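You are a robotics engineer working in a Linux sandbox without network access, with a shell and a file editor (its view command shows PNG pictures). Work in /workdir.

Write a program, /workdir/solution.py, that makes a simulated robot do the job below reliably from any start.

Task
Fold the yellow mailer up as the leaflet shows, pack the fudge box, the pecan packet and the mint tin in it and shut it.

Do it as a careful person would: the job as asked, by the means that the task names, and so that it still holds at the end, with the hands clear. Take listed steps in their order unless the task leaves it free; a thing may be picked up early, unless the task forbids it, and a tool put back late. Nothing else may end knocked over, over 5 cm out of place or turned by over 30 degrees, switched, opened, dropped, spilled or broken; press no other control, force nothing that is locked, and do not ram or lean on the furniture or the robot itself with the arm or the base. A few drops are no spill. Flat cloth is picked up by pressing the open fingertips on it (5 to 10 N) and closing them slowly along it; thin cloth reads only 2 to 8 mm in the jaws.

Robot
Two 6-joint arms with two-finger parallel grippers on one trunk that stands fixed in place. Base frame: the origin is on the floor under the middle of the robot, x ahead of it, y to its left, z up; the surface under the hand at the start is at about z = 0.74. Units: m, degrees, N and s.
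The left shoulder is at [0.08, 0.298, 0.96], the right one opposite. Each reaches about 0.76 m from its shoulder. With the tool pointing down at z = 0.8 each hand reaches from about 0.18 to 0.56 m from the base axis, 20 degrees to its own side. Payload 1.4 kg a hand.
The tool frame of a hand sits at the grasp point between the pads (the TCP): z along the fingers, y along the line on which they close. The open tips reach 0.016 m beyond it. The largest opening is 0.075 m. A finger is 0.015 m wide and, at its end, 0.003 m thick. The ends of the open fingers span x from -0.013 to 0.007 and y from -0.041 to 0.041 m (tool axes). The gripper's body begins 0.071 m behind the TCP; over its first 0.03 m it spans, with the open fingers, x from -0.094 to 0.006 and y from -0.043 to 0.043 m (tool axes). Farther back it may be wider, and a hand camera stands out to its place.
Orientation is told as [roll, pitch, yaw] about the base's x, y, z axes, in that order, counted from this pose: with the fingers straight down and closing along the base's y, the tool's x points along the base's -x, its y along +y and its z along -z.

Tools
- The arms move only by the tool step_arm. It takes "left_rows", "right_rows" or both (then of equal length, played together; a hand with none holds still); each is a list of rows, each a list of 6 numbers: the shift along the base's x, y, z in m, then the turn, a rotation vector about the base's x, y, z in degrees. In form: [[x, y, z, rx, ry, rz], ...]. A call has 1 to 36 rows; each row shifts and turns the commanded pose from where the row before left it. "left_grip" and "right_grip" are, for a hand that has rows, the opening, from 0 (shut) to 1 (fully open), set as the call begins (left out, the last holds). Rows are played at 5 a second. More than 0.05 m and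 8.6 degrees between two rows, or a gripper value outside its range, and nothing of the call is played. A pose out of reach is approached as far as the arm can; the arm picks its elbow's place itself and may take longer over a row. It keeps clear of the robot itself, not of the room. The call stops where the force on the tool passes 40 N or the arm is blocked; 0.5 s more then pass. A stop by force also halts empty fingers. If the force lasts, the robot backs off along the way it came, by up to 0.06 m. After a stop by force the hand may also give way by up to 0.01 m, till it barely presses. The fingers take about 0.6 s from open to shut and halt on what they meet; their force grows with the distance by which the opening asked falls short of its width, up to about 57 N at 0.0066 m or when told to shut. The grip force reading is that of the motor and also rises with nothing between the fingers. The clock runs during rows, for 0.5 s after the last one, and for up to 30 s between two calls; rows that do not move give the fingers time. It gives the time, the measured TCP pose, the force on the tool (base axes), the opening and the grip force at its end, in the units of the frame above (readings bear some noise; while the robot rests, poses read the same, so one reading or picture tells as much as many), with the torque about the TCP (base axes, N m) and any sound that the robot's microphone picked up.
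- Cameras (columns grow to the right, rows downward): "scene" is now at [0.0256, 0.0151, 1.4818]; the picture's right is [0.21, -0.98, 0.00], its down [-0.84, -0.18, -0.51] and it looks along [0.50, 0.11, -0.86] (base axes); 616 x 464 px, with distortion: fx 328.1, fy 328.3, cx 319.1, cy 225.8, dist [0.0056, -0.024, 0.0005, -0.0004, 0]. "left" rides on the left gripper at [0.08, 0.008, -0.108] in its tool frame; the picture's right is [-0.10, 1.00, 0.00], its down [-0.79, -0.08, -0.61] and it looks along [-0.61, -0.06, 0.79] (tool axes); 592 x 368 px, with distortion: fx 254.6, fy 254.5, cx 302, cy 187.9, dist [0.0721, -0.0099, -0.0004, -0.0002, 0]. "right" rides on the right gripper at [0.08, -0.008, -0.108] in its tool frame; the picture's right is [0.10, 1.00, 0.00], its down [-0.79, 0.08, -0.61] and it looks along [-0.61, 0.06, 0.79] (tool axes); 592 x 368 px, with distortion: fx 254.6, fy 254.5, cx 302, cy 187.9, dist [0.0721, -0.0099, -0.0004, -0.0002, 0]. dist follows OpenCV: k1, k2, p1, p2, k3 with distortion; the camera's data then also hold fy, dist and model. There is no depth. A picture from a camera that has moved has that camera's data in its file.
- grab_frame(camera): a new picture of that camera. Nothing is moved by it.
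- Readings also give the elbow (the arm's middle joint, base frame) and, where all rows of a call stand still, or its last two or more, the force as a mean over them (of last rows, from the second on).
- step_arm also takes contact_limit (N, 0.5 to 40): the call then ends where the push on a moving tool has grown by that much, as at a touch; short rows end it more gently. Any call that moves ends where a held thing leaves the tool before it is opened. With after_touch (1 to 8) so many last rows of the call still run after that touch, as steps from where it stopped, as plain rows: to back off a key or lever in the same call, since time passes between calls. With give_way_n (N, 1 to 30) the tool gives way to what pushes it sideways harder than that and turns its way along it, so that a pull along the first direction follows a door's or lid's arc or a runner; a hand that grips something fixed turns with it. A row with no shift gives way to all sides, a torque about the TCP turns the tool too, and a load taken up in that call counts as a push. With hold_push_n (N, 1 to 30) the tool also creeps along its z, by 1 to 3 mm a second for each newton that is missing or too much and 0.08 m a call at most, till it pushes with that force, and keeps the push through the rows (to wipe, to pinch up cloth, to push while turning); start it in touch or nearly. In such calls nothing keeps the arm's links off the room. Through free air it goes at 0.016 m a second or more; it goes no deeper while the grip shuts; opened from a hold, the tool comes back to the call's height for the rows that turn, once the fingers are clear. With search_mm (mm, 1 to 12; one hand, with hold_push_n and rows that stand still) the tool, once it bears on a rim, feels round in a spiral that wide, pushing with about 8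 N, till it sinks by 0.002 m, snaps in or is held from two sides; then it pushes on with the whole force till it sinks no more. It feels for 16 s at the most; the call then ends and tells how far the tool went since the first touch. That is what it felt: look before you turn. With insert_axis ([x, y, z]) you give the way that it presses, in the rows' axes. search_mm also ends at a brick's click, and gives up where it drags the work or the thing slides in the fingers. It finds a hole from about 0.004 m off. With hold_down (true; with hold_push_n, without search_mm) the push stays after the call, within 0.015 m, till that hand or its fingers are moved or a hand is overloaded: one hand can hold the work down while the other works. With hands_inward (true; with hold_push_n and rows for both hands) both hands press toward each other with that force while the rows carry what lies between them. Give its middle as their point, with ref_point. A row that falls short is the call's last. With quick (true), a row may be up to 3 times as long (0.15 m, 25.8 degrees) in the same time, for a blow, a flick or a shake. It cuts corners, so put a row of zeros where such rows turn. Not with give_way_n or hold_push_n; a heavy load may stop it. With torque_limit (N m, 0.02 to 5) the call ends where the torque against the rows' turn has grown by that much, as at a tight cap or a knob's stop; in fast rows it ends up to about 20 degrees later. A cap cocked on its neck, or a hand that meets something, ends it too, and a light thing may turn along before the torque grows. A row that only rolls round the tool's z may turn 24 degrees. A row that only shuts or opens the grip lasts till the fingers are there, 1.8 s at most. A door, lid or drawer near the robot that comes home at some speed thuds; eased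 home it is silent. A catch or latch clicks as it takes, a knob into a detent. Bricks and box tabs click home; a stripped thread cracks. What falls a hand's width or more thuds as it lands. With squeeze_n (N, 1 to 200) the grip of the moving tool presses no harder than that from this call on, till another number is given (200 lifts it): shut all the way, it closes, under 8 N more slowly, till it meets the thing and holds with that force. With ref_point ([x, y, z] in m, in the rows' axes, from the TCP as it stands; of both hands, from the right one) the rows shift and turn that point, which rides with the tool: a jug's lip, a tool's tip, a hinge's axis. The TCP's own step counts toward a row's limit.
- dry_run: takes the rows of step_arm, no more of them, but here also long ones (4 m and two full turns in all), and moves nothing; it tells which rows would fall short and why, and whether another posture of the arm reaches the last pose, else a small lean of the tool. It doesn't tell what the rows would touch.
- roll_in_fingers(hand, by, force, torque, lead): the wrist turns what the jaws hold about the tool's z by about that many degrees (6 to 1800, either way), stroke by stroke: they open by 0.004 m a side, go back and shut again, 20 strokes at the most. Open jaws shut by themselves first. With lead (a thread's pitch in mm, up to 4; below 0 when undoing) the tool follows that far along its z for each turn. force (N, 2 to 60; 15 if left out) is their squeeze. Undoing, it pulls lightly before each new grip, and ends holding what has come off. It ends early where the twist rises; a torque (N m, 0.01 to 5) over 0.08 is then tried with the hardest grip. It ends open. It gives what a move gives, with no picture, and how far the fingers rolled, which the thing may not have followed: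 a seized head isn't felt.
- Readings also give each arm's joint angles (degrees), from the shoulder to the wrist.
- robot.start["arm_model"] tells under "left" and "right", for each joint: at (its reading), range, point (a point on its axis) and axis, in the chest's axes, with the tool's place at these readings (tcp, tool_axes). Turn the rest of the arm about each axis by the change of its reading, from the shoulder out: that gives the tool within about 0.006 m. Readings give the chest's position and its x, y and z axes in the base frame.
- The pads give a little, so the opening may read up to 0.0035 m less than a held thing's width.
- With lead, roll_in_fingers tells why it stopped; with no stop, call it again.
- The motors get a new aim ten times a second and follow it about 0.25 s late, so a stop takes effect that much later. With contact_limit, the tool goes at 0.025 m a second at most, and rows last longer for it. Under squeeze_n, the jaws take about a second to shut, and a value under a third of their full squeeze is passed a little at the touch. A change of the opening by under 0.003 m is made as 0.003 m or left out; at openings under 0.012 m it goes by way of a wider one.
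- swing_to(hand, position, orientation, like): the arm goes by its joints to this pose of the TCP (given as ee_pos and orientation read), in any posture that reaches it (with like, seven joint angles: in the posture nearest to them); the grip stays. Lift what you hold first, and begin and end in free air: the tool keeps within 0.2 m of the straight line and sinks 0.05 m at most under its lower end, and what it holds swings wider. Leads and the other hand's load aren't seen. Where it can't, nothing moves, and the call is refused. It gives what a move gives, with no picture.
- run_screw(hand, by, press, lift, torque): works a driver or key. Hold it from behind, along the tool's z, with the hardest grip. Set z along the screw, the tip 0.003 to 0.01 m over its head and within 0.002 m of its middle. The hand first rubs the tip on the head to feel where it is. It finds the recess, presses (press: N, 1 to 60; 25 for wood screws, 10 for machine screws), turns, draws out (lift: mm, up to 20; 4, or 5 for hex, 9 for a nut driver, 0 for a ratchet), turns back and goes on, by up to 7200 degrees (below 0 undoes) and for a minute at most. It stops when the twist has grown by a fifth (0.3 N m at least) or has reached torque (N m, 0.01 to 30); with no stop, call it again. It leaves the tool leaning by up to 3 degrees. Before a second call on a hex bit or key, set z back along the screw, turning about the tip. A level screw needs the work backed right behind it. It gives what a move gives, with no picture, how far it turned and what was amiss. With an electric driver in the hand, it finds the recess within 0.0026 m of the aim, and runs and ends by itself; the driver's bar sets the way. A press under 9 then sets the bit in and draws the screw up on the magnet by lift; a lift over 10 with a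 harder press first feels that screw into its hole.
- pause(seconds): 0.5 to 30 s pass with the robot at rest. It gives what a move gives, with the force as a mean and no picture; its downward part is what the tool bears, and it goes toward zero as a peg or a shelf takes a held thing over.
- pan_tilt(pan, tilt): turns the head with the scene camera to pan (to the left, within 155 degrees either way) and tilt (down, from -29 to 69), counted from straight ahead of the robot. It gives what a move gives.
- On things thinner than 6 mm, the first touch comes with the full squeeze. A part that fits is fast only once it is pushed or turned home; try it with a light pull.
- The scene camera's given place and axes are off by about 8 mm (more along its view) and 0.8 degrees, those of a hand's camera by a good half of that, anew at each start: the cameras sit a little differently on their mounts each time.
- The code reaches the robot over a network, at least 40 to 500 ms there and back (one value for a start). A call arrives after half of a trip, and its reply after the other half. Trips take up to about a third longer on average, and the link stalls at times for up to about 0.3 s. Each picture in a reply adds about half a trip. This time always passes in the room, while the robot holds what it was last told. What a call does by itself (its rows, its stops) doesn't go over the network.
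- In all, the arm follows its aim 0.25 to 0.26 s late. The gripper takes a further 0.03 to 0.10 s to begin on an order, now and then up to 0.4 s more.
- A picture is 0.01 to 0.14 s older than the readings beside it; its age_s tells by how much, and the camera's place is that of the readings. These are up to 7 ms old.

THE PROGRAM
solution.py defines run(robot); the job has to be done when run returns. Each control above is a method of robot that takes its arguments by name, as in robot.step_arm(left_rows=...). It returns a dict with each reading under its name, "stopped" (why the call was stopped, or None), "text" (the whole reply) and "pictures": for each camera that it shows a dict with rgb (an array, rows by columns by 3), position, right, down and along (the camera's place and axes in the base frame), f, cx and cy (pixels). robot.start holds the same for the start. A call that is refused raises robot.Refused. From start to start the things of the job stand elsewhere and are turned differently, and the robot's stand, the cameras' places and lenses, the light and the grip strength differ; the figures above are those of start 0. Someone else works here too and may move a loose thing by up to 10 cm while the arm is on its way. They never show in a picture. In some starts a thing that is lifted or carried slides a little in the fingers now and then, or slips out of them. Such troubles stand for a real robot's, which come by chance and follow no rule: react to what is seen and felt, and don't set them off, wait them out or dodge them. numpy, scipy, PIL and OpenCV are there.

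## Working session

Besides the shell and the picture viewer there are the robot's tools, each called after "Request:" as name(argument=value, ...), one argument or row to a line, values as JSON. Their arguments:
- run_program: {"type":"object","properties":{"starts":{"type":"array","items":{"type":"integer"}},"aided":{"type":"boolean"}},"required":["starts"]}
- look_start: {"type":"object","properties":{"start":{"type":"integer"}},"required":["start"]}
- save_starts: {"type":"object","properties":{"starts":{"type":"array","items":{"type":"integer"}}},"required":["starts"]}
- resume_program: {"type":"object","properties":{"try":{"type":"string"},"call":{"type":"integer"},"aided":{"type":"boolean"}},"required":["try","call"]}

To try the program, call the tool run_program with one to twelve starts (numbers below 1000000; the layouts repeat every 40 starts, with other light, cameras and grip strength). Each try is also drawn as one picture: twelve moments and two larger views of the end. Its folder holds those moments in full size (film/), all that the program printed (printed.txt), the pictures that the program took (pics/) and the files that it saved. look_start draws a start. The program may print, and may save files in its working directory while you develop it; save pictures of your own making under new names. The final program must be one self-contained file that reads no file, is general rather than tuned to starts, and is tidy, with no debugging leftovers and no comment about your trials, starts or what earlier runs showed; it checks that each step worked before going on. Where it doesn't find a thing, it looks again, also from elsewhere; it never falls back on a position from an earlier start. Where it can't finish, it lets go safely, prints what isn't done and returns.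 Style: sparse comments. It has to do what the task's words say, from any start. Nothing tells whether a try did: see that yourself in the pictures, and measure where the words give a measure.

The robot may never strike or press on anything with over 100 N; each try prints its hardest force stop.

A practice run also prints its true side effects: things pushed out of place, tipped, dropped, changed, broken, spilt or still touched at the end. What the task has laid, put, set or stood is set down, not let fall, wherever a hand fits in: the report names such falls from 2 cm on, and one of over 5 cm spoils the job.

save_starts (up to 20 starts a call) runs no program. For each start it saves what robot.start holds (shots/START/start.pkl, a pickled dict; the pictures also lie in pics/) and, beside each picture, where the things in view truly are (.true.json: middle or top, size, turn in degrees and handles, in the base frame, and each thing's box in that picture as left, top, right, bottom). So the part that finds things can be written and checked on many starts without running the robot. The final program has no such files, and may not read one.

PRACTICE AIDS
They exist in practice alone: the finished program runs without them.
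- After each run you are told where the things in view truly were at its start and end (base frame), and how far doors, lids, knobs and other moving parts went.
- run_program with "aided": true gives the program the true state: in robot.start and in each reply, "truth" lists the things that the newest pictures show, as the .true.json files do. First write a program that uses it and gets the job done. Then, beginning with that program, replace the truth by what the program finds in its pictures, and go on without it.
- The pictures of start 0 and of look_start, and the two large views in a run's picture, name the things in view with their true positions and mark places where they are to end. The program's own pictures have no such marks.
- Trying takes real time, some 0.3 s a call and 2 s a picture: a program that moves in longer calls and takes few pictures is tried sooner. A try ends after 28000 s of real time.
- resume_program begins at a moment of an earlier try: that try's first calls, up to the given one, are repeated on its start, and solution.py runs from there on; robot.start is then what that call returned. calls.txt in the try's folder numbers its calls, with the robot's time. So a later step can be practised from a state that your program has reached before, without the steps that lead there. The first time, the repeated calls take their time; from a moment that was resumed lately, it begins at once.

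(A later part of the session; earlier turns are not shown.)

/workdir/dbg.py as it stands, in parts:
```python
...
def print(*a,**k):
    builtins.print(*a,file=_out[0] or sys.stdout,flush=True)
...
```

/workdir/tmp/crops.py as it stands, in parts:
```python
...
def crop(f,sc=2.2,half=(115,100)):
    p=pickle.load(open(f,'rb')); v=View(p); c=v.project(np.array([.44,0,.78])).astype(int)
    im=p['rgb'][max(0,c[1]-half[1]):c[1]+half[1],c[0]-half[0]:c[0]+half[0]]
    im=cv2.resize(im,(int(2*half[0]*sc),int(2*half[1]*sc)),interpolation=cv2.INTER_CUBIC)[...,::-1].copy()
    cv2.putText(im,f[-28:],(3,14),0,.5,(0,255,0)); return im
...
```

```bash
cd /workdir; cat job.py; cat core.py
```

```text
from pack import *


def wing_grip(hand, bent, lid, lean=54):
    s = SIGN[hand]
    R, t = fold({'back': 89, 'lid': lid, hand + ' wing': bent})[hand + ' wing']
    return MM * (t + R @ [120 * s, 186, 0]), hand_axes(R @ (s * X * cos(lean) + Y * sin(lean)), -R @ Y), R[:, 2]


def outside(panel, x, depth, lid, flap=0):
    """A point on the outer face of the lid or its flap, so far from the crease, and the way into that face."""
    R, t = fold({'back': 89, 'lid': lid, 'flap': flap})[panel]
    return MM * (t + R @ [x, PANELS[panel][1][1] + depth, -2.5]), R[:, 2]


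class Job(Packer):
    def __init__(self, robot):
        super().__init__(robot)
        self.holder, self.items, self.shunned, self.left_to_do = None, {}, set(), []

    def both(self, ways, hold=0, step=.03, **options):
        self.play({h: self.trace(h, way, step) for h, way in ways.items()}, hold, **options)

    def leave_wing(self, hand, width):
        self.move(hand, (None, None, 0 * Z), grip=width / .075, hold=3)
        tip, R = self.arm[hand].place()
        tip = tip - .035 * R[:, 2]
        self.move(hand, (tip,), (tip + self.vector(hand, .06, .005, .01),), (self.point(hand, 200, -50, 150), self.axes(hand, 45, -50)), step=.02)

    def fold_wings(self):
        """Folds both wings in, brings the lid down till they are in the box, and creases it."""
        def wing(hand, bent, lid):
            tip, R, inward = wing_grip(hand, bent, lid)
            if hand == LEFT and bent > 55:
                R = turn(unit(np.cross(inward, -R[:, 2])), (bent - 55) * .68) @ R
                tip = tip + .0085 * unit(R[:, 1] * (R[:, 1] @ inward))
            return *self.placed((tip, R)), self.R @ inward * bent * .03 - 1.5 * Z

        def on_lid(lid, push):
            tip, inward = outside('flap', -20, 22, lid)
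            return *self.placed((tip, hand_axes(slope(55, 180), -X))), push * self.R @ inward
        self.centre()
        start = [*[self.angles[h + ' wing'] for h in HANDS], self.angles['lid']]
        grips = {h: wing(h, start[k], start[2])[:2] for k, h in enumerate(HANDS)}
        self.approach(lambda: {h: self.swing(h, tip, R, -.06 * R[:, 2]) for h, (tip, R) in grips.items()}, left_grip=.5, right_grip=.5)
        self.both({h: [grips[h]] for h in HANDS}, 1, .012)
        self.both({h: [(None,)] for h in HANDS}, 4, left_grip=0, right_grip=0, squeeze_n=200)
        self.say('pinched', *HANDS)
        for hand in HANDS:
            self.check_hold(hand, hand + ' wing')
        self.doubts.update({'left wing': 30, 'right wing': 30, 'lid': 20})
        for stages, options in (([start, (54, 54, 0)], {}), ([(56, 56, 0), (97, 93, 0)], {'left_grip': .02 / .075}), ([(97, 93, 0), (97, 93, 42)], {})):
            self.both({h: [wing(h, stage[k], stage[2]) for stage in between(stages, (5, 5, 3))] for k, h in enumerate(HANDS)}, 1, **options)
            self.say('folded', *HANDS)
        self.press(RIGHT, 1.5)
        self.leave_wing(LEFT, .03)
        tip, R, inward = on_lid(40, 1)
        self.move(LEFT, (self.point(LEFT, 170, 0, 200), R), (tip - .025 * inward,), grip=0)
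        self.move(LEFT, on_lid(40, 0), on_lid(43, 1), step=.008, hold=1)
        self.say('on', *HANDS)
        self.leave_wing(RIGHT, .018)
        self.move(LEFT, *[on_lid(lid, lid / 50) for lid in range(48, 89, 5)], on_lid(88, 2.5), hold=2)
        self.say('down', LEFT)
        self.move(LEFT, *[on_lid(lid, 0) for lid in range(83, 30, -7)], (self.point(LEFT, 150, 0, 200),))
        self.expect('lid', 62, 5)
        for hand in HANDS:
            self.expect(hand + ' wing', 88, 30)
        self.away()
        self.locate()
        self.say('wings')
        for hand in HANDS:
            if self.angles[hand + ' wing'] < 55:
                raise Trouble(f'the {hand} wing is not in the box')
            self.expect(hand + ' wing', 88)

    def brace(self):
        """Plants the left fingertips on the table behind the box, as a stop for it."""
        tip, R = self.placed((MM * np.array([30, 87, 3]), hand_axes(slope(50, 182), -X)))
        self.hover(LEFT, tip, R, 0, self.vector(LEFT, .035, .015, .095))
        self.move(LEFT, (tip + self.vector(LEFT, -.006, .012, .022), R), (tip + self.vector(LEFT, -.006, -.005, .02),), step=.015)
        self.move(LEFT, (tip,), *[(None, None, -push * Z) for push in range(1, 6)], (None, None, -12 * Z), step=.004, hold=1)
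        self.say('planted', LEFT)
        self.move(LEFT, (None, None, self.vector(LEFT, 0, -2, -15)), hold=1)
        self.holder = LEFT

    def see_lid(self):
        """Finds the angles of the lid and its flap from the side."""
        tip, R = vantage(self.point(RIGHT, 40, -20, 70), self.vector(RIGHT, *slope(70, 0)), self.vector(RIGHT, 1, 0, 0), .14)
        corner = self.point(RIGHT, 135, -130, 170)
        self.play({RIGHT: self.glide(RIGHT, corner, R)})
        self.move(RIGHT, (tip,), grip=1, hold=1)
        self.settle(RIGHT)
        view = self.look(RIGHT)
        self.move(RIGHT, (corner,))
        view.hide_hand(view.tip, view.tool, self.width(RIGHT))
        evidence, box = view.evidence(), Shape(view, self.t, self.yaw(), self.angles)
        fits = [box.changed(angles={'lid': lid, 'flap': flap}).slid(evidence, 16) for lid in range(24, 93, 4) for flap in range(0, 111, 10)]
        shape = max(fits, key=lambda fit: fit[0])[1]
        shape = shape.fitted(shape.angles, {'lid': 3, 'flap': 6})
        share = shape.score(evidence) / (evidence[cv2.dilate(shape.mask(), np.ones((61, 61))) > 0] > 0).sum()
        self.note('lid', shape.angles['lid'], shape.angles['flap'], self.R.T @ (shape.t - self.t) * 1000, shape.yaw - self.yaw(), share)
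        self.say('looked')
        for panel in ('lid', 'flap'):
            self.expect(panel, shape.angles[panel], 15)
        if share < .65 or apart(shape, self.t, self.yaw()) > 35:
            raise Moved('the box has moved')
        self.t = self.t + self.R[:, 1] * ((shape.t - self.t) @ self.R[:, 1])
        return self.angles['lid'], self.angles['flap']

    def in_front(self, y, z, push=0, down=0):
        return self.point(RIGHT, -12, y, z), self.axes(RIGHT, 47, -44, (-1, -.5, 0)), self.vector(RIGHT, 0, push, -down)

    def on_flap(self, lid, flap, push=0):
        """The right fingertips on the flap's outer face, pushing into it."""
        _, y, z = outside('flap', 0, 43, lid, flap)[0] / MM
        return self.in_front(y + 3 * cos(lid + flap), z + 1, -push * cos(lid + flap), push * sin(lid + flap))

    def bend_flap(self):
        """Bends the flat flap by pressing it down over the front wall."""
        lid = self.angles['lid']
        self.hover(RIGHT, *self.on_flap(lid, -15)[:2], 0, .03 * Z)
        self.move(RIGHT, *[self.on_flap(*stage) for stage in between([(lid, -15, 0), (lid, 0, 1), (86, 0, 1.5), (86, 20, 3.5), (84, 60, 5.5)], (4, 7, 2))], hold=1)
        self.say('bent', *HANDS)
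        self.move(RIGHT, self.in_front(-110, 75), self.in_front(-135, 100), step=.015)
        self.expect('lid', 68)
        self.expect('flap', 21)

    def crease_flap(self):
        """Catches the flap's edge on the back of the fingers and pushes it well in, which leaves it bent by half and the lid half open."""
        _, y, z = outside('flap', 0, 58, self.angles['lid'], self.angles['flap'])[0] / MM
        z -= 24
        self.hover(RIGHT, *self.in_front(y - 26, z)[:2], 0, self.vector(RIGHT, .02, -.01, .05))
        self.move(RIGHT, self.in_front(y - 26, z), self.in_front(y - 8, z), step=.015)
        self.say('before', RIGHT)
        stages = between([(y - 8, z, 0), (y - 4, z - 3, 3), (max(y, -100), 64, 6), (-78, 64, 6), (-60, 72, 5)], (7, 10, 3))
        self.follow(RIGHT, [self.in_front(*stage) for stage in stages])
        self.move(RIGHT, self.in_front(-80, 83, 1), self.in_front(-98, 100), self.in_front(-130, 108), step=.008)

    def astride(self, y, z, push=0, down=0, roll=21):
        """Open jaws over the flap's crease, placed by the fingertip that is in front."""
        across = np.array([0, cos(roll), sin(roll)])
        R = hand_axes(self.R @ (np.cross(X, across) * cos(32) + X * sin(32)), self.R @ X)
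        return self.point(RIGHT, *([18, y + 1, z + 4] + 27 * across)), R, self.vector(RIGHT, 0, push, -down)

    def tuck_flap(self):
        """One finger pushes the bent flap in over the front wall while the other brings the lid down."""
        def on_face(lid, flap, push=0, depth=44):
            return self.astride(*outside('flap', 0, depth, lid, flap)[0][1:] / MM, push, push / 2)
        lid, flap = self.angles['lid'], self.angles['flap']
        self.hover(RIGHT, *on_face(lid, flap - 25)[:2], .054, self.vector(RIGHT, .01, -.01, .03))
        self.move(RIGHT, on_face(lid, flap - 25), on_face(lid, flap - 8), step=.01)
        self.say('before', RIGHT)
        stages = between([(lid, flap - 8, 0, 44), (lid + 2, flap + 15, 1, 43), (50, 92, 3, 38), (51, 116, 3.5, 36)], (4, 10, 5, 5))
        inside = (-37, 88, 3.5, 2), (-39, 81, 3.5, 2.5), (-41, 77, 3.5, 3.5), (-45, 75, 3, 6), (-50, 74, 2, 8, 15), (-55, 74, 1, 8, 8)
        self.follow(RIGHT, [*[on_face(*stage) for stage in stages], *[self.astride(*stage) for stage in inside]])
        self.move(RIGHT, *[(self.tip(RIGHT) + self.vector(RIGHT, *shift), None, 0 * Z) for shift in ((0, 0, 0), (.012, -.005, .012), (.06, -.03, .085))], grip=.9, step=.01)
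        self.say('left', RIGHT)

    def press_lid(self):
        at = self.in_front
        self.hover(RIGHT, *at(-28, 135)[:2], 0, 0)
        self.move(RIGHT, at(-30, 100, 0, 2), at(-34, 70, 0, 5), at(-34, 70, 0, 12), step=.008, hold=3)
        self.say('shut', *HANDS)
        down = self.tip(RIGHT)[2] < TABLE + .071
        self.lift(RIGHT, .01 * Z, .07 * Z)
        return down

    def shut(self):
        self.brace()
        down = False
        for _ in range(12):
            lid, flap = self.see_lid()
            if down and lid > 80 and flap > 45:
                break
            step = self.press_lid if flap > (62 if lid > 76 else 80) else self.bend_flap if flap < 10 else self.tuck_flap if flap > 35 and lid < 61 else self.crease_flap
            down = step()
        else:
            raise Trouble('the flap does not go in')
        self.lift(LEFT, self.vector(LEFT, .03, .01, .1))
        self.holder = None
        self.away()

    def recover(self):
        """Sets down what a hand still carries and takes the hands away, the one that holds the mailer last."""
        low = [hand for hand in sorted(HANDS, key=lambda hand: hand == self.holder) if self.tip(hand)[2] < .97]
        loaded, self.loaded, self.holder = self.loaded, False, None
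        for hand in low:
            if loaded and self.width(hand) > .038 and self.reply[hand + '_gripper_force'] > 5:
                self.arm[hand].q = self.arm[hand].joints(self.reply)
                with suppress(Trouble):
                    self.move(hand, ([*self.tip(hand)[:2], TABLE + .008], None, 0 * Z), step=.005, contact_limit=8)
            self.withdraw(hand)
            with suppress(Trouble):
                self.away(hand)
        for _ in range(2):
            with suppress(Trouble):
                return self.away()

    def insist(self, step, *args, tries=8):
        for attempt in range(tries):
            try:
                if attempt and step != self.survey:
                    self.locate()
                self.note('STEP', step.__name__, *args)
                return step(*args)
            except Trouble as trouble:
                self.note('TROUBLE', step.__name__, trouble, self.where())
                if attempt == tries - 1 or isinstance(trouble, Hopeless):
                    raise
                self.recover()

    def work(self):
        floors = 2 * HALF + np.cumsum([0] + [size[2] for size in ITEMS.values()])
        self.left_to_do = [
            ('find the mailer', self.survey),
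            ('make room for it', self.clear_table),
            *[(f'raise the {wall} wall', self.raise_wall, wall) for wall in ('front', 'back')],
            *[(f'fold the {side} ears in', self.fold_ears, side) for side in HANDS],
            ('lock the left side', self.fold_left_side),
            ('lock the right side', self.fold_right_side),
            ('bring the box within reach', self.centre),
            *[(f'pack the {name}', self.pack, name, floor) for name, floor in zip(ITEMS, floors)],
            ('fold the wings in', self.fold_wings),
            ('tuck the flap in and shut the lid', self.shut)]
        self.call('pan_tilt', pan=0, tilt=60)
        while self.left_to_do:
            self.insist(*self.left_to_do[0][1:])
            del self.left_to_do[0]


def run(robot):
    job = Job(robot)
    try:
        job.work()
    except Exception as trouble:
        with suppress(Trouble, robot.Refused):
            job.recover()
        print(f'Stopped: {trouble}. Not done: ' + ', '.join(step[0] for step in job.left_to_do) + '.')
    else:
        print('The mailer is folded, packed and shut.')
import re
from contextlib import suppress
from copy import copy
from itertools import product

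import cv2
import numpy as np
from scipy.spatial.transform import Rotation

LEFT, RIGHT = 'left', 'right'
HANDS = (LEFT, RIGHT)
OTHER = {LEFT: RIGHT, RIGHT: LEFT}
SIGN = {LEFT: -1, RIGHT: 1}
X, Y, Z = np.eye(3)
DOWN = np.diag([-1., 1., -1.])
TIP = np.array([-.002, 0, .016])
JOINTS = [0, 1, 3, 4, 5, 6]
FRICTION = np.radians([.28, 1.05, .82, .7, .7, .75])
STIFFNESS = np.array([80, 80, 80, 10, 10, 10.])
MOST_GIVE = np.radians(8)


class Trouble(Exception):
    pass


class OutOfReach(Trouble):
    pass


class Moved(Trouble):
    pass


class Hopeless(Trouble):
    pass


def cos(deg):
    return np.cos(np.radians(deg))


def sin(deg):
    return np.sin(np.radians(deg))


def wrap(deg, period=360):
    return (deg + period / 2) % period - period / 2


def unit(v):
    return np.asarray(v, float) / np.linalg.norm(v)


def rotation(v):
    return cv2.Rodrigues(np.asarray(v, float))[0]


def turn(axis, deg):
    return rotation(np.radians(deg) * np.asarray(axis, float))


def rotvec(R):
    v = np.array([R[2, 1] - R[1, 2], R[0, 2] - R[2, 0], R[1, 0] - R[0, 1]]) / 2
    s = np.linalg.norm(v)
    return v if s < 1e-9 else v * np.arctan2(s, (np.trace(R) - 1) / 2) / s


class Chain:
    """An arm's kinematics; error holds its joints' offsets and the shift and turn of its shoulder."""

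    def __init__(self, start, name, error=np.zeros(12)):
        model = start['arm_model'][name]
        chest = np.array(start['chest axes']).T
        C, shoulder = rotation(error[9:]) @ chest, np.array(model['point'][0])
        origin = start['chest position'] + chest @ shoulder + error[6:9]
        self.q0 = np.radians(np.array(model['at'])[JOINTS]) - error[:6]
        self.low, self.high = np.radians(np.array(model['range'])[JOINTS]).T
        self.points = (np.array(model['point'])[JOINTS] - shoulder) @ C.T + origin
        self.axes = [unit(C @ a) for a in np.array(model['axis'])[JOINTS]]
        self.R0 = Rotation.from_matrix(C @ np.array(model['tool_axes']).T).as_matrix()
        self.tip0 = C @ (model['tcp'] - shoulder) + origin + self.R0 @ TIP

    def forward(self, q):
        R, t, axes, points = np.eye(3), np.zeros(3), [], []
        for axis, point, angle in zip(self.axes, self.points, q - self.q0):
            axes.append(R @ axis)
            points.append(R @ point + t)
            R = R @ rotation(axis * angle)
            t = points[-1] - R @ point
        tip = R @ self.tip0 + t
        return tip, R @ self.R0, np.array(axes), np.cross(axes, tip - points)

    def solve(self, tip, R, q, slack=0., weight=.2):
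        low, high = self.low - slack, self.high + slack
        for _ in range(40):
            p, Rq, axes, levers = self.forward(q)
            error = np.r_[tip - p, weight * rotvec(R @ Rq.T)]
            J = np.hstack([levers, weight * axes])
            for _ in range(3):
                dq = np.linalg.solve(J @ J.T + 1e-5 * np.eye(6), J @ error)
                stuck = (q <= low) & (dq < 0) | (q >= high) & (dq > 0)
                if not stuck.any():
                    break
                J[stuck] = 0
            if error @ error < 1e-10 or np.abs(dq).max() < 1e-5:
                break
            q = np.clip(q + dq * min(1, .4 / np.abs(dq).max()), low, high)
        return q, np.linalg.norm(error)

    def nearly(self, tip, R, q):
        """A posture that reaches the point, with the hand turned a little otherwise where it has to be."""
        exact, error = self.solve(tip, R, q)
        if error > 5e-4:
            exact, error = self.solve(tip, R, q, -.02, .02)
        if error > .005:
            raise OutOfReach(f'a hand cannot reach {np.round(tip, 3)}')
        return exact


class Arm:
    """One arm as its motors read and as it really stands, and the aim that it was last given."""

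    def __init__(self, start, name):
        self.name = name
        self.read = self.real = Chain(start, name)
        self.rest(start)

    def rest(self, reply):
        self.command, self.q, self.drag, self.force = self.pose(reply), self.joints(reply), np.zeros(6), np.zeros(6)

    def pose(self, reply):
        R = Rotation.from_euler('xyz', reply[self.name + '_orientation'], degrees=True).as_matrix() @ DOWN
        return np.array(reply[self.name + '_ee_pos']), R

    def joints(self, reply):
        p, R = self.pose(reply)
        return self.read.solve(p + R @ TIP, R, np.radians(np.array(reply[self.name + '_joint angles'])[JOINTS]), .1)[0]

    def place(self, q=None):
        return self.real.forward(self.q if q is None else q)[:2]

    def posture(self, tip, R):
        for seed in (self.q, np.radians([0, 40, 80, 40, 90, 0]), np.radians([0, 40, 60, 40, 90 + 40 * SIGN[self.name], 0])):
            q, error = self.real.solve(tip, R, seed)
            if error < 5e-4:
                return q
        raise OutOfReach(f'the {self.name} hand cannot reach {np.round(tip, 3)}')

    def room(self, q):
        """How far a posture is from the joints' ends in degrees, and from the robot's body in like measure."""
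        tip, R = self.read.forward(q)[:2]
        wrist, camera, *corners = tip + np.array([(0, 0, -.2), (.083, 0, -.128), (-.094, -.043, -.11), (-.094, .043, -.11)]) @ R.T
        gaps = (max(tip[0] - .21, min(tip[0] - .1, abs(tip[1]) - .17)), max(wrist[0] - .185, abs(wrist[1]) - .45), max(camera[0] - .14, abs(camera[1]) - .42),
                max(camera[0] - .18, abs(camera[1]) - .2, camera[2] - .865), np.linalg.norm((wrist - self.read.points[0])[:2]) - .175,
                *[max(x - .175, abs(y) - .2, z - .915) for x, y, z in corners])
        return min(np.degrees(np.r_[q - self.real.low, self.real.high - q, q[2] - .4, 1.1 + SIGN[self.name] * q[0]]).min(), 400 * min(gaps))

    def margin(self, poses):
        try:
            q, least = self.posture(*poses[0][:2]), 90
        except OutOfReach:
            return -1
        for pose in poses:
            q, error = self.real.solve(*pose[:2], q)
            least = min(least, self.room(q) if error < 5e-4 else -1)
        return least

    def aim(self, q, drag, force):
        """The TCP command that holds posture q against the joints' friction and pushes with this force."""
        axes, levers = self.real.forward(q)[2:]
        give = np.hstack([levers, axes]) @ force / STIFFNESS
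        q = q + FRICTION * drag + give / max(1, np.abs(give).max() / MOST_GIVE)
        tip, R = self.read.forward(np.clip(q, self.read.low + .002, self.read.high - .002))[:2]
        return tip - R @ TIP, R


class Body:
    """Moves the fingertips along waypoints (tip, axes, force); None keeps what was."""

    def __init__(self, robot):
        self.robot = robot
        self.reply = robot.start
        self.loaded, self.sounds = False, ''
        self.arm = {h: Arm(robot.start, h) for h in HANDS}

    def call(self, name, **args):
        reply = getattr(self.robot, name)(**args)
        self.reply = {**self.reply, **reply}
        self.sounds += ''.join(re.findall('heard:.*', reply['text']))
        return self.reply

    def felt(self, hand):
        arm = self.arm[hand]
        return arm.place(arm.joints(self.reply))

    def tip(self, hand):
        return self.felt(hand)[0]

    def trace(self, hand, waypoints, step):
        arm = self.arm[hand]
        q, (tip, R), force, track = arm.q, arm.place(), arm.force, []
        for waypoint in waypoints:
            goal = [old if new is None else np.array(new, float) for new, old in zip(list(waypoint) + [None] * 2, (tip, R, force))]
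            swing, goal[2] = rotvec(goal[1] @ R.T), np.r_[goal[2], 0, 0, 0][:6]
            n = int(max(np.linalg.norm(goal[0] - tip) / step, np.linalg.norm(swing) / .1, np.linalg.norm(goal[2] - force) / 3) - .01) + 1
            for u in np.arange(1, n + 1) / n:
                q = arm.real.nearly(tip + u * (goal[0] - tip), rotation(u * swing) @ R, q)
                track.append((q, force + u * (goal[2] - force)))
            tip, R, force = goal
        return track

    def move(self, hand, *waypoints, step=.03, hold=0, **options):
        return self.play({hand: self.trace(hand, waypoints, step)}, hold, **{(f'{hand}_grip' if k == 'grip' else k): v for k, v in options.items()})

    def follow(self, hand, waypoints):
        """Leads the fingertips against a resistance: the aim runs ahead by what they have stayed behind."""
        lead = np.zeros(3)
        for tip, R, force in waypoints:
            self.move(hand, (tip + lead, R, force), step=.006)
            self.say('follow '+str(np.round(self.R.T@(tip-self.tip(hand))*1e3).astype(int)), hand)
            lead = np.clip(lead + .7 * (tip - self.tip(hand)), -.03, .03)

    def swing(self, hand, tip, R, shift=0):
        """The way to a pose, or to a place so far from it, by the joints, as a track."""
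        arm = self.arm[hand]
        goal = arm.real.nearly(tip + shift, R, arm.posture(tip, R))
        start, R0 = arm.place()
        n = int(max(np.abs(goal - arm.q).max() / .13, np.linalg.norm(tip + shift - start) / .04, np.linalg.norm(rotvec(R @ R0.T)) / .12)) + 1
        return [(arm.q + (goal - arm.q) * k / n, np.zeros(6)) for k in range(1, n + 1)]

    def glide(self, hand, tip, R):
        """Like a swing, but the fingertips keep to the straight line."""
        arm, track = self.arm[hand], self.swing(hand, tip, R)
        line = np.linspace(arm.place()[0], tip, len(track) + 1)[1:]
        return [(arm.real.nearly(point, arm.place(q)[1], q), force) for point, (q, force) in zip(line, track)]

    def play(self, tracks, hold=0, patience=3, **options):
        """Plays tracks of postures and pushes; tells whether they ran to their end without the touch that was asked for."""
        length = max(map(len, tracks.values())) + hold
        states = {h: [(self.arm[h].q, self.arm[h].drag, self.arm[h].force, self.arm[h].command)] for h in tracks}
        for i in range(length):
            new = {}
            for h, track in tracks.items():
                q, force = track[min(i, len(track) - 1)]
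                last = states[h][-1]
                drag = np.clip(last[1] + (q - last[0]) / np.radians(.15), -1, 1)
                p, R = self.arm[h].aim(q, drag, force)
                new[h] = q, drag, force, p - last[3][0], rotvec(R @ last[3][1].T)
            parts = int(max(max(np.linalg.norm(s[3]) / .049, np.linalg.norm(s[4]) / .146) for s in new.values())) + 1
            for h, (q, drag, force, shift, swing) in new.items():
                for _ in range(parts):
                    p, R = states[h][-1][3]
                    states[h].append((q, drag, force, (p + shift / parts, rotation(swing / parts) @ R)))
        count = len(next(iter(states.values()))) - 1
        for first in range(0, count, 36):
            last = min(first + 36, count)
            for h, track in states.items():
                poses = [s[3] for s in track[first:last + 1]]
                options[h + '_rows'] = [np.r_[b[0] - a[0], np.degrees(rotvec(b[1] @ a[1].T))].tolist() for a, b in zip(poses, poses[1:])]
                arm = self.arm[h]
                arm.q, arm.drag, arm.force, arm.command = track[last]
            text, stopped = map(self.call('step_arm', **options).get, ('text', 'stopped'))
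            slipped = re.search(r'row (\d+).*left the tool', text)
            if stopped or slipped:
                self.halted(tracks)
            paused = not self.loaded and slipped or not stopped and re.search(r'row (\d+):[^;]*; short by 0.0(0[0-8])? m and [0-4]\.', text)
            if paused and patience:
                done = min(first + int(paused[1]), count)
                for h, track in states.items():
                    arm = self.arm[h]
                    arm.q, arm.drag, arm.force, arm.command = *track[done][:3], arm.pose(self.reply) if slipped else track[done][3]
                return self.play({h: [(s[0], s[2]) for s in track[done:]] for h, track in states.items()}, 0, patience - 1, **options)
            if 'out of reach' in text:
                for h in tracks:
                    self.arm[h].rest(self.reply)
                raise OutOfReach('a move fell short')
            if stopped and 'contact_limit' not in options:
                raise Trouble(stopped)
            if stopped:
                return False
        return True

    def halted(self, moving):
        """A stop leaves the aims of both hands where the hands are; one that was holding takes its aim up again."""
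        for hand in moving:
            self.arm[hand].rest(self.reply)
        for hand in set(HANDS) - set(moving):
            self.arm[hand].command = self.arm[hand].pose(self.reply)
            if self.arm[hand].force.any():
                self.move(hand, (None,))

    def settle(self, hand):
        """Gives a hand in free air its aim anew, since stops and rows that fall a little short shift it."""
        p, R = self.arm[hand].command
        with suppress(self.robot.Refused):
            self.call('swing_to', hand=hand, position=p.tolist(), orientation=Rotation.from_matrix(R @ DOWN).as_euler('xyz', degrees=True).tolist(),
                      like=list(self.reply[hand + '_joint angles']))
```

View /workdir/runs/136_start4011/film.png

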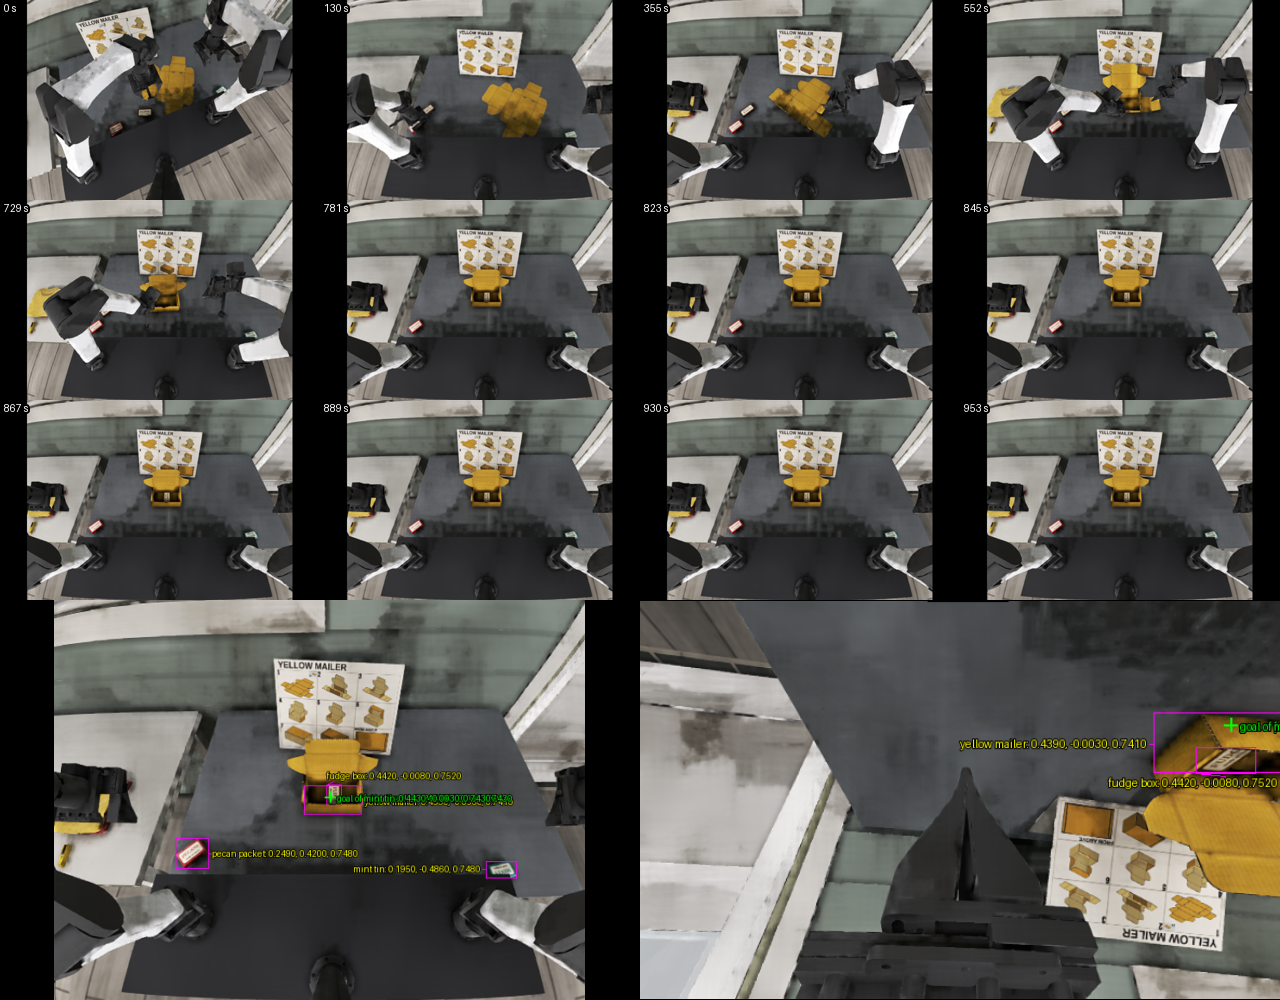

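```bash
cd /workdir; ls runs/136_start4011 runs/136_start4011/film; ls runs/136_start4011/pics | grep png | tail -30
```

```text
runs/136_start4011:
calls.txt
film
film.png
pics
printed.txt
solution.py

runs/136_start4011/film:
00_0s.png
01_130s.png
02_355s.png
03_552s.png
04_729s.png
05_781s.png
06_823s.png
07_845s.png
08_867s.png
09_889s.png
10_930s.png
11_953s.png
451_scene.png
455_left.png
466_scene.png
467_scene.png
468_scene.png
469_scene.png
473_left.png
484_scene.png
485_scene.png
486_scene.png
487_scene.png
491_left.png
502_scene.png
503_scene.png
504_scene.png
505_scene.png
509_left.png
520_scene.png
521_scene.png
522_scene.png
527_left.png
538_scene.png
539_scene.png
540_scene.png
544_left.png
555_scene.png
556_scene.png
557_scene.png
558_scene.png
563_left.png
```

```bash
cd /workdir; python3 - <<'E'
from PIL import Image
import glob
fs=[f'runs/136_start{n}/film.png' for n in (4019,4013,4002,4005,4027,4029,4030,4033,4036,4038,4039)]
W=Image.new('RGB',(4*420,3*330))
for i,f in enumerate(fs):
    last=sorted(glob.glob(f.replace('film.png','film/*.png')))[-1]
    im=Image.open(last).convert('RGB')
    w,h=im.size
    im=im.crop((int(w*.30),int(h*.18),int(w*.70),int(h*.60))).resize((420,330),Image.LANCZOS)
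    W.paste(im,((i%4)*420,(i//4)*330))
W.save('tmp/ends136.png')
print(w,h)
E
```

```text
640 400
```

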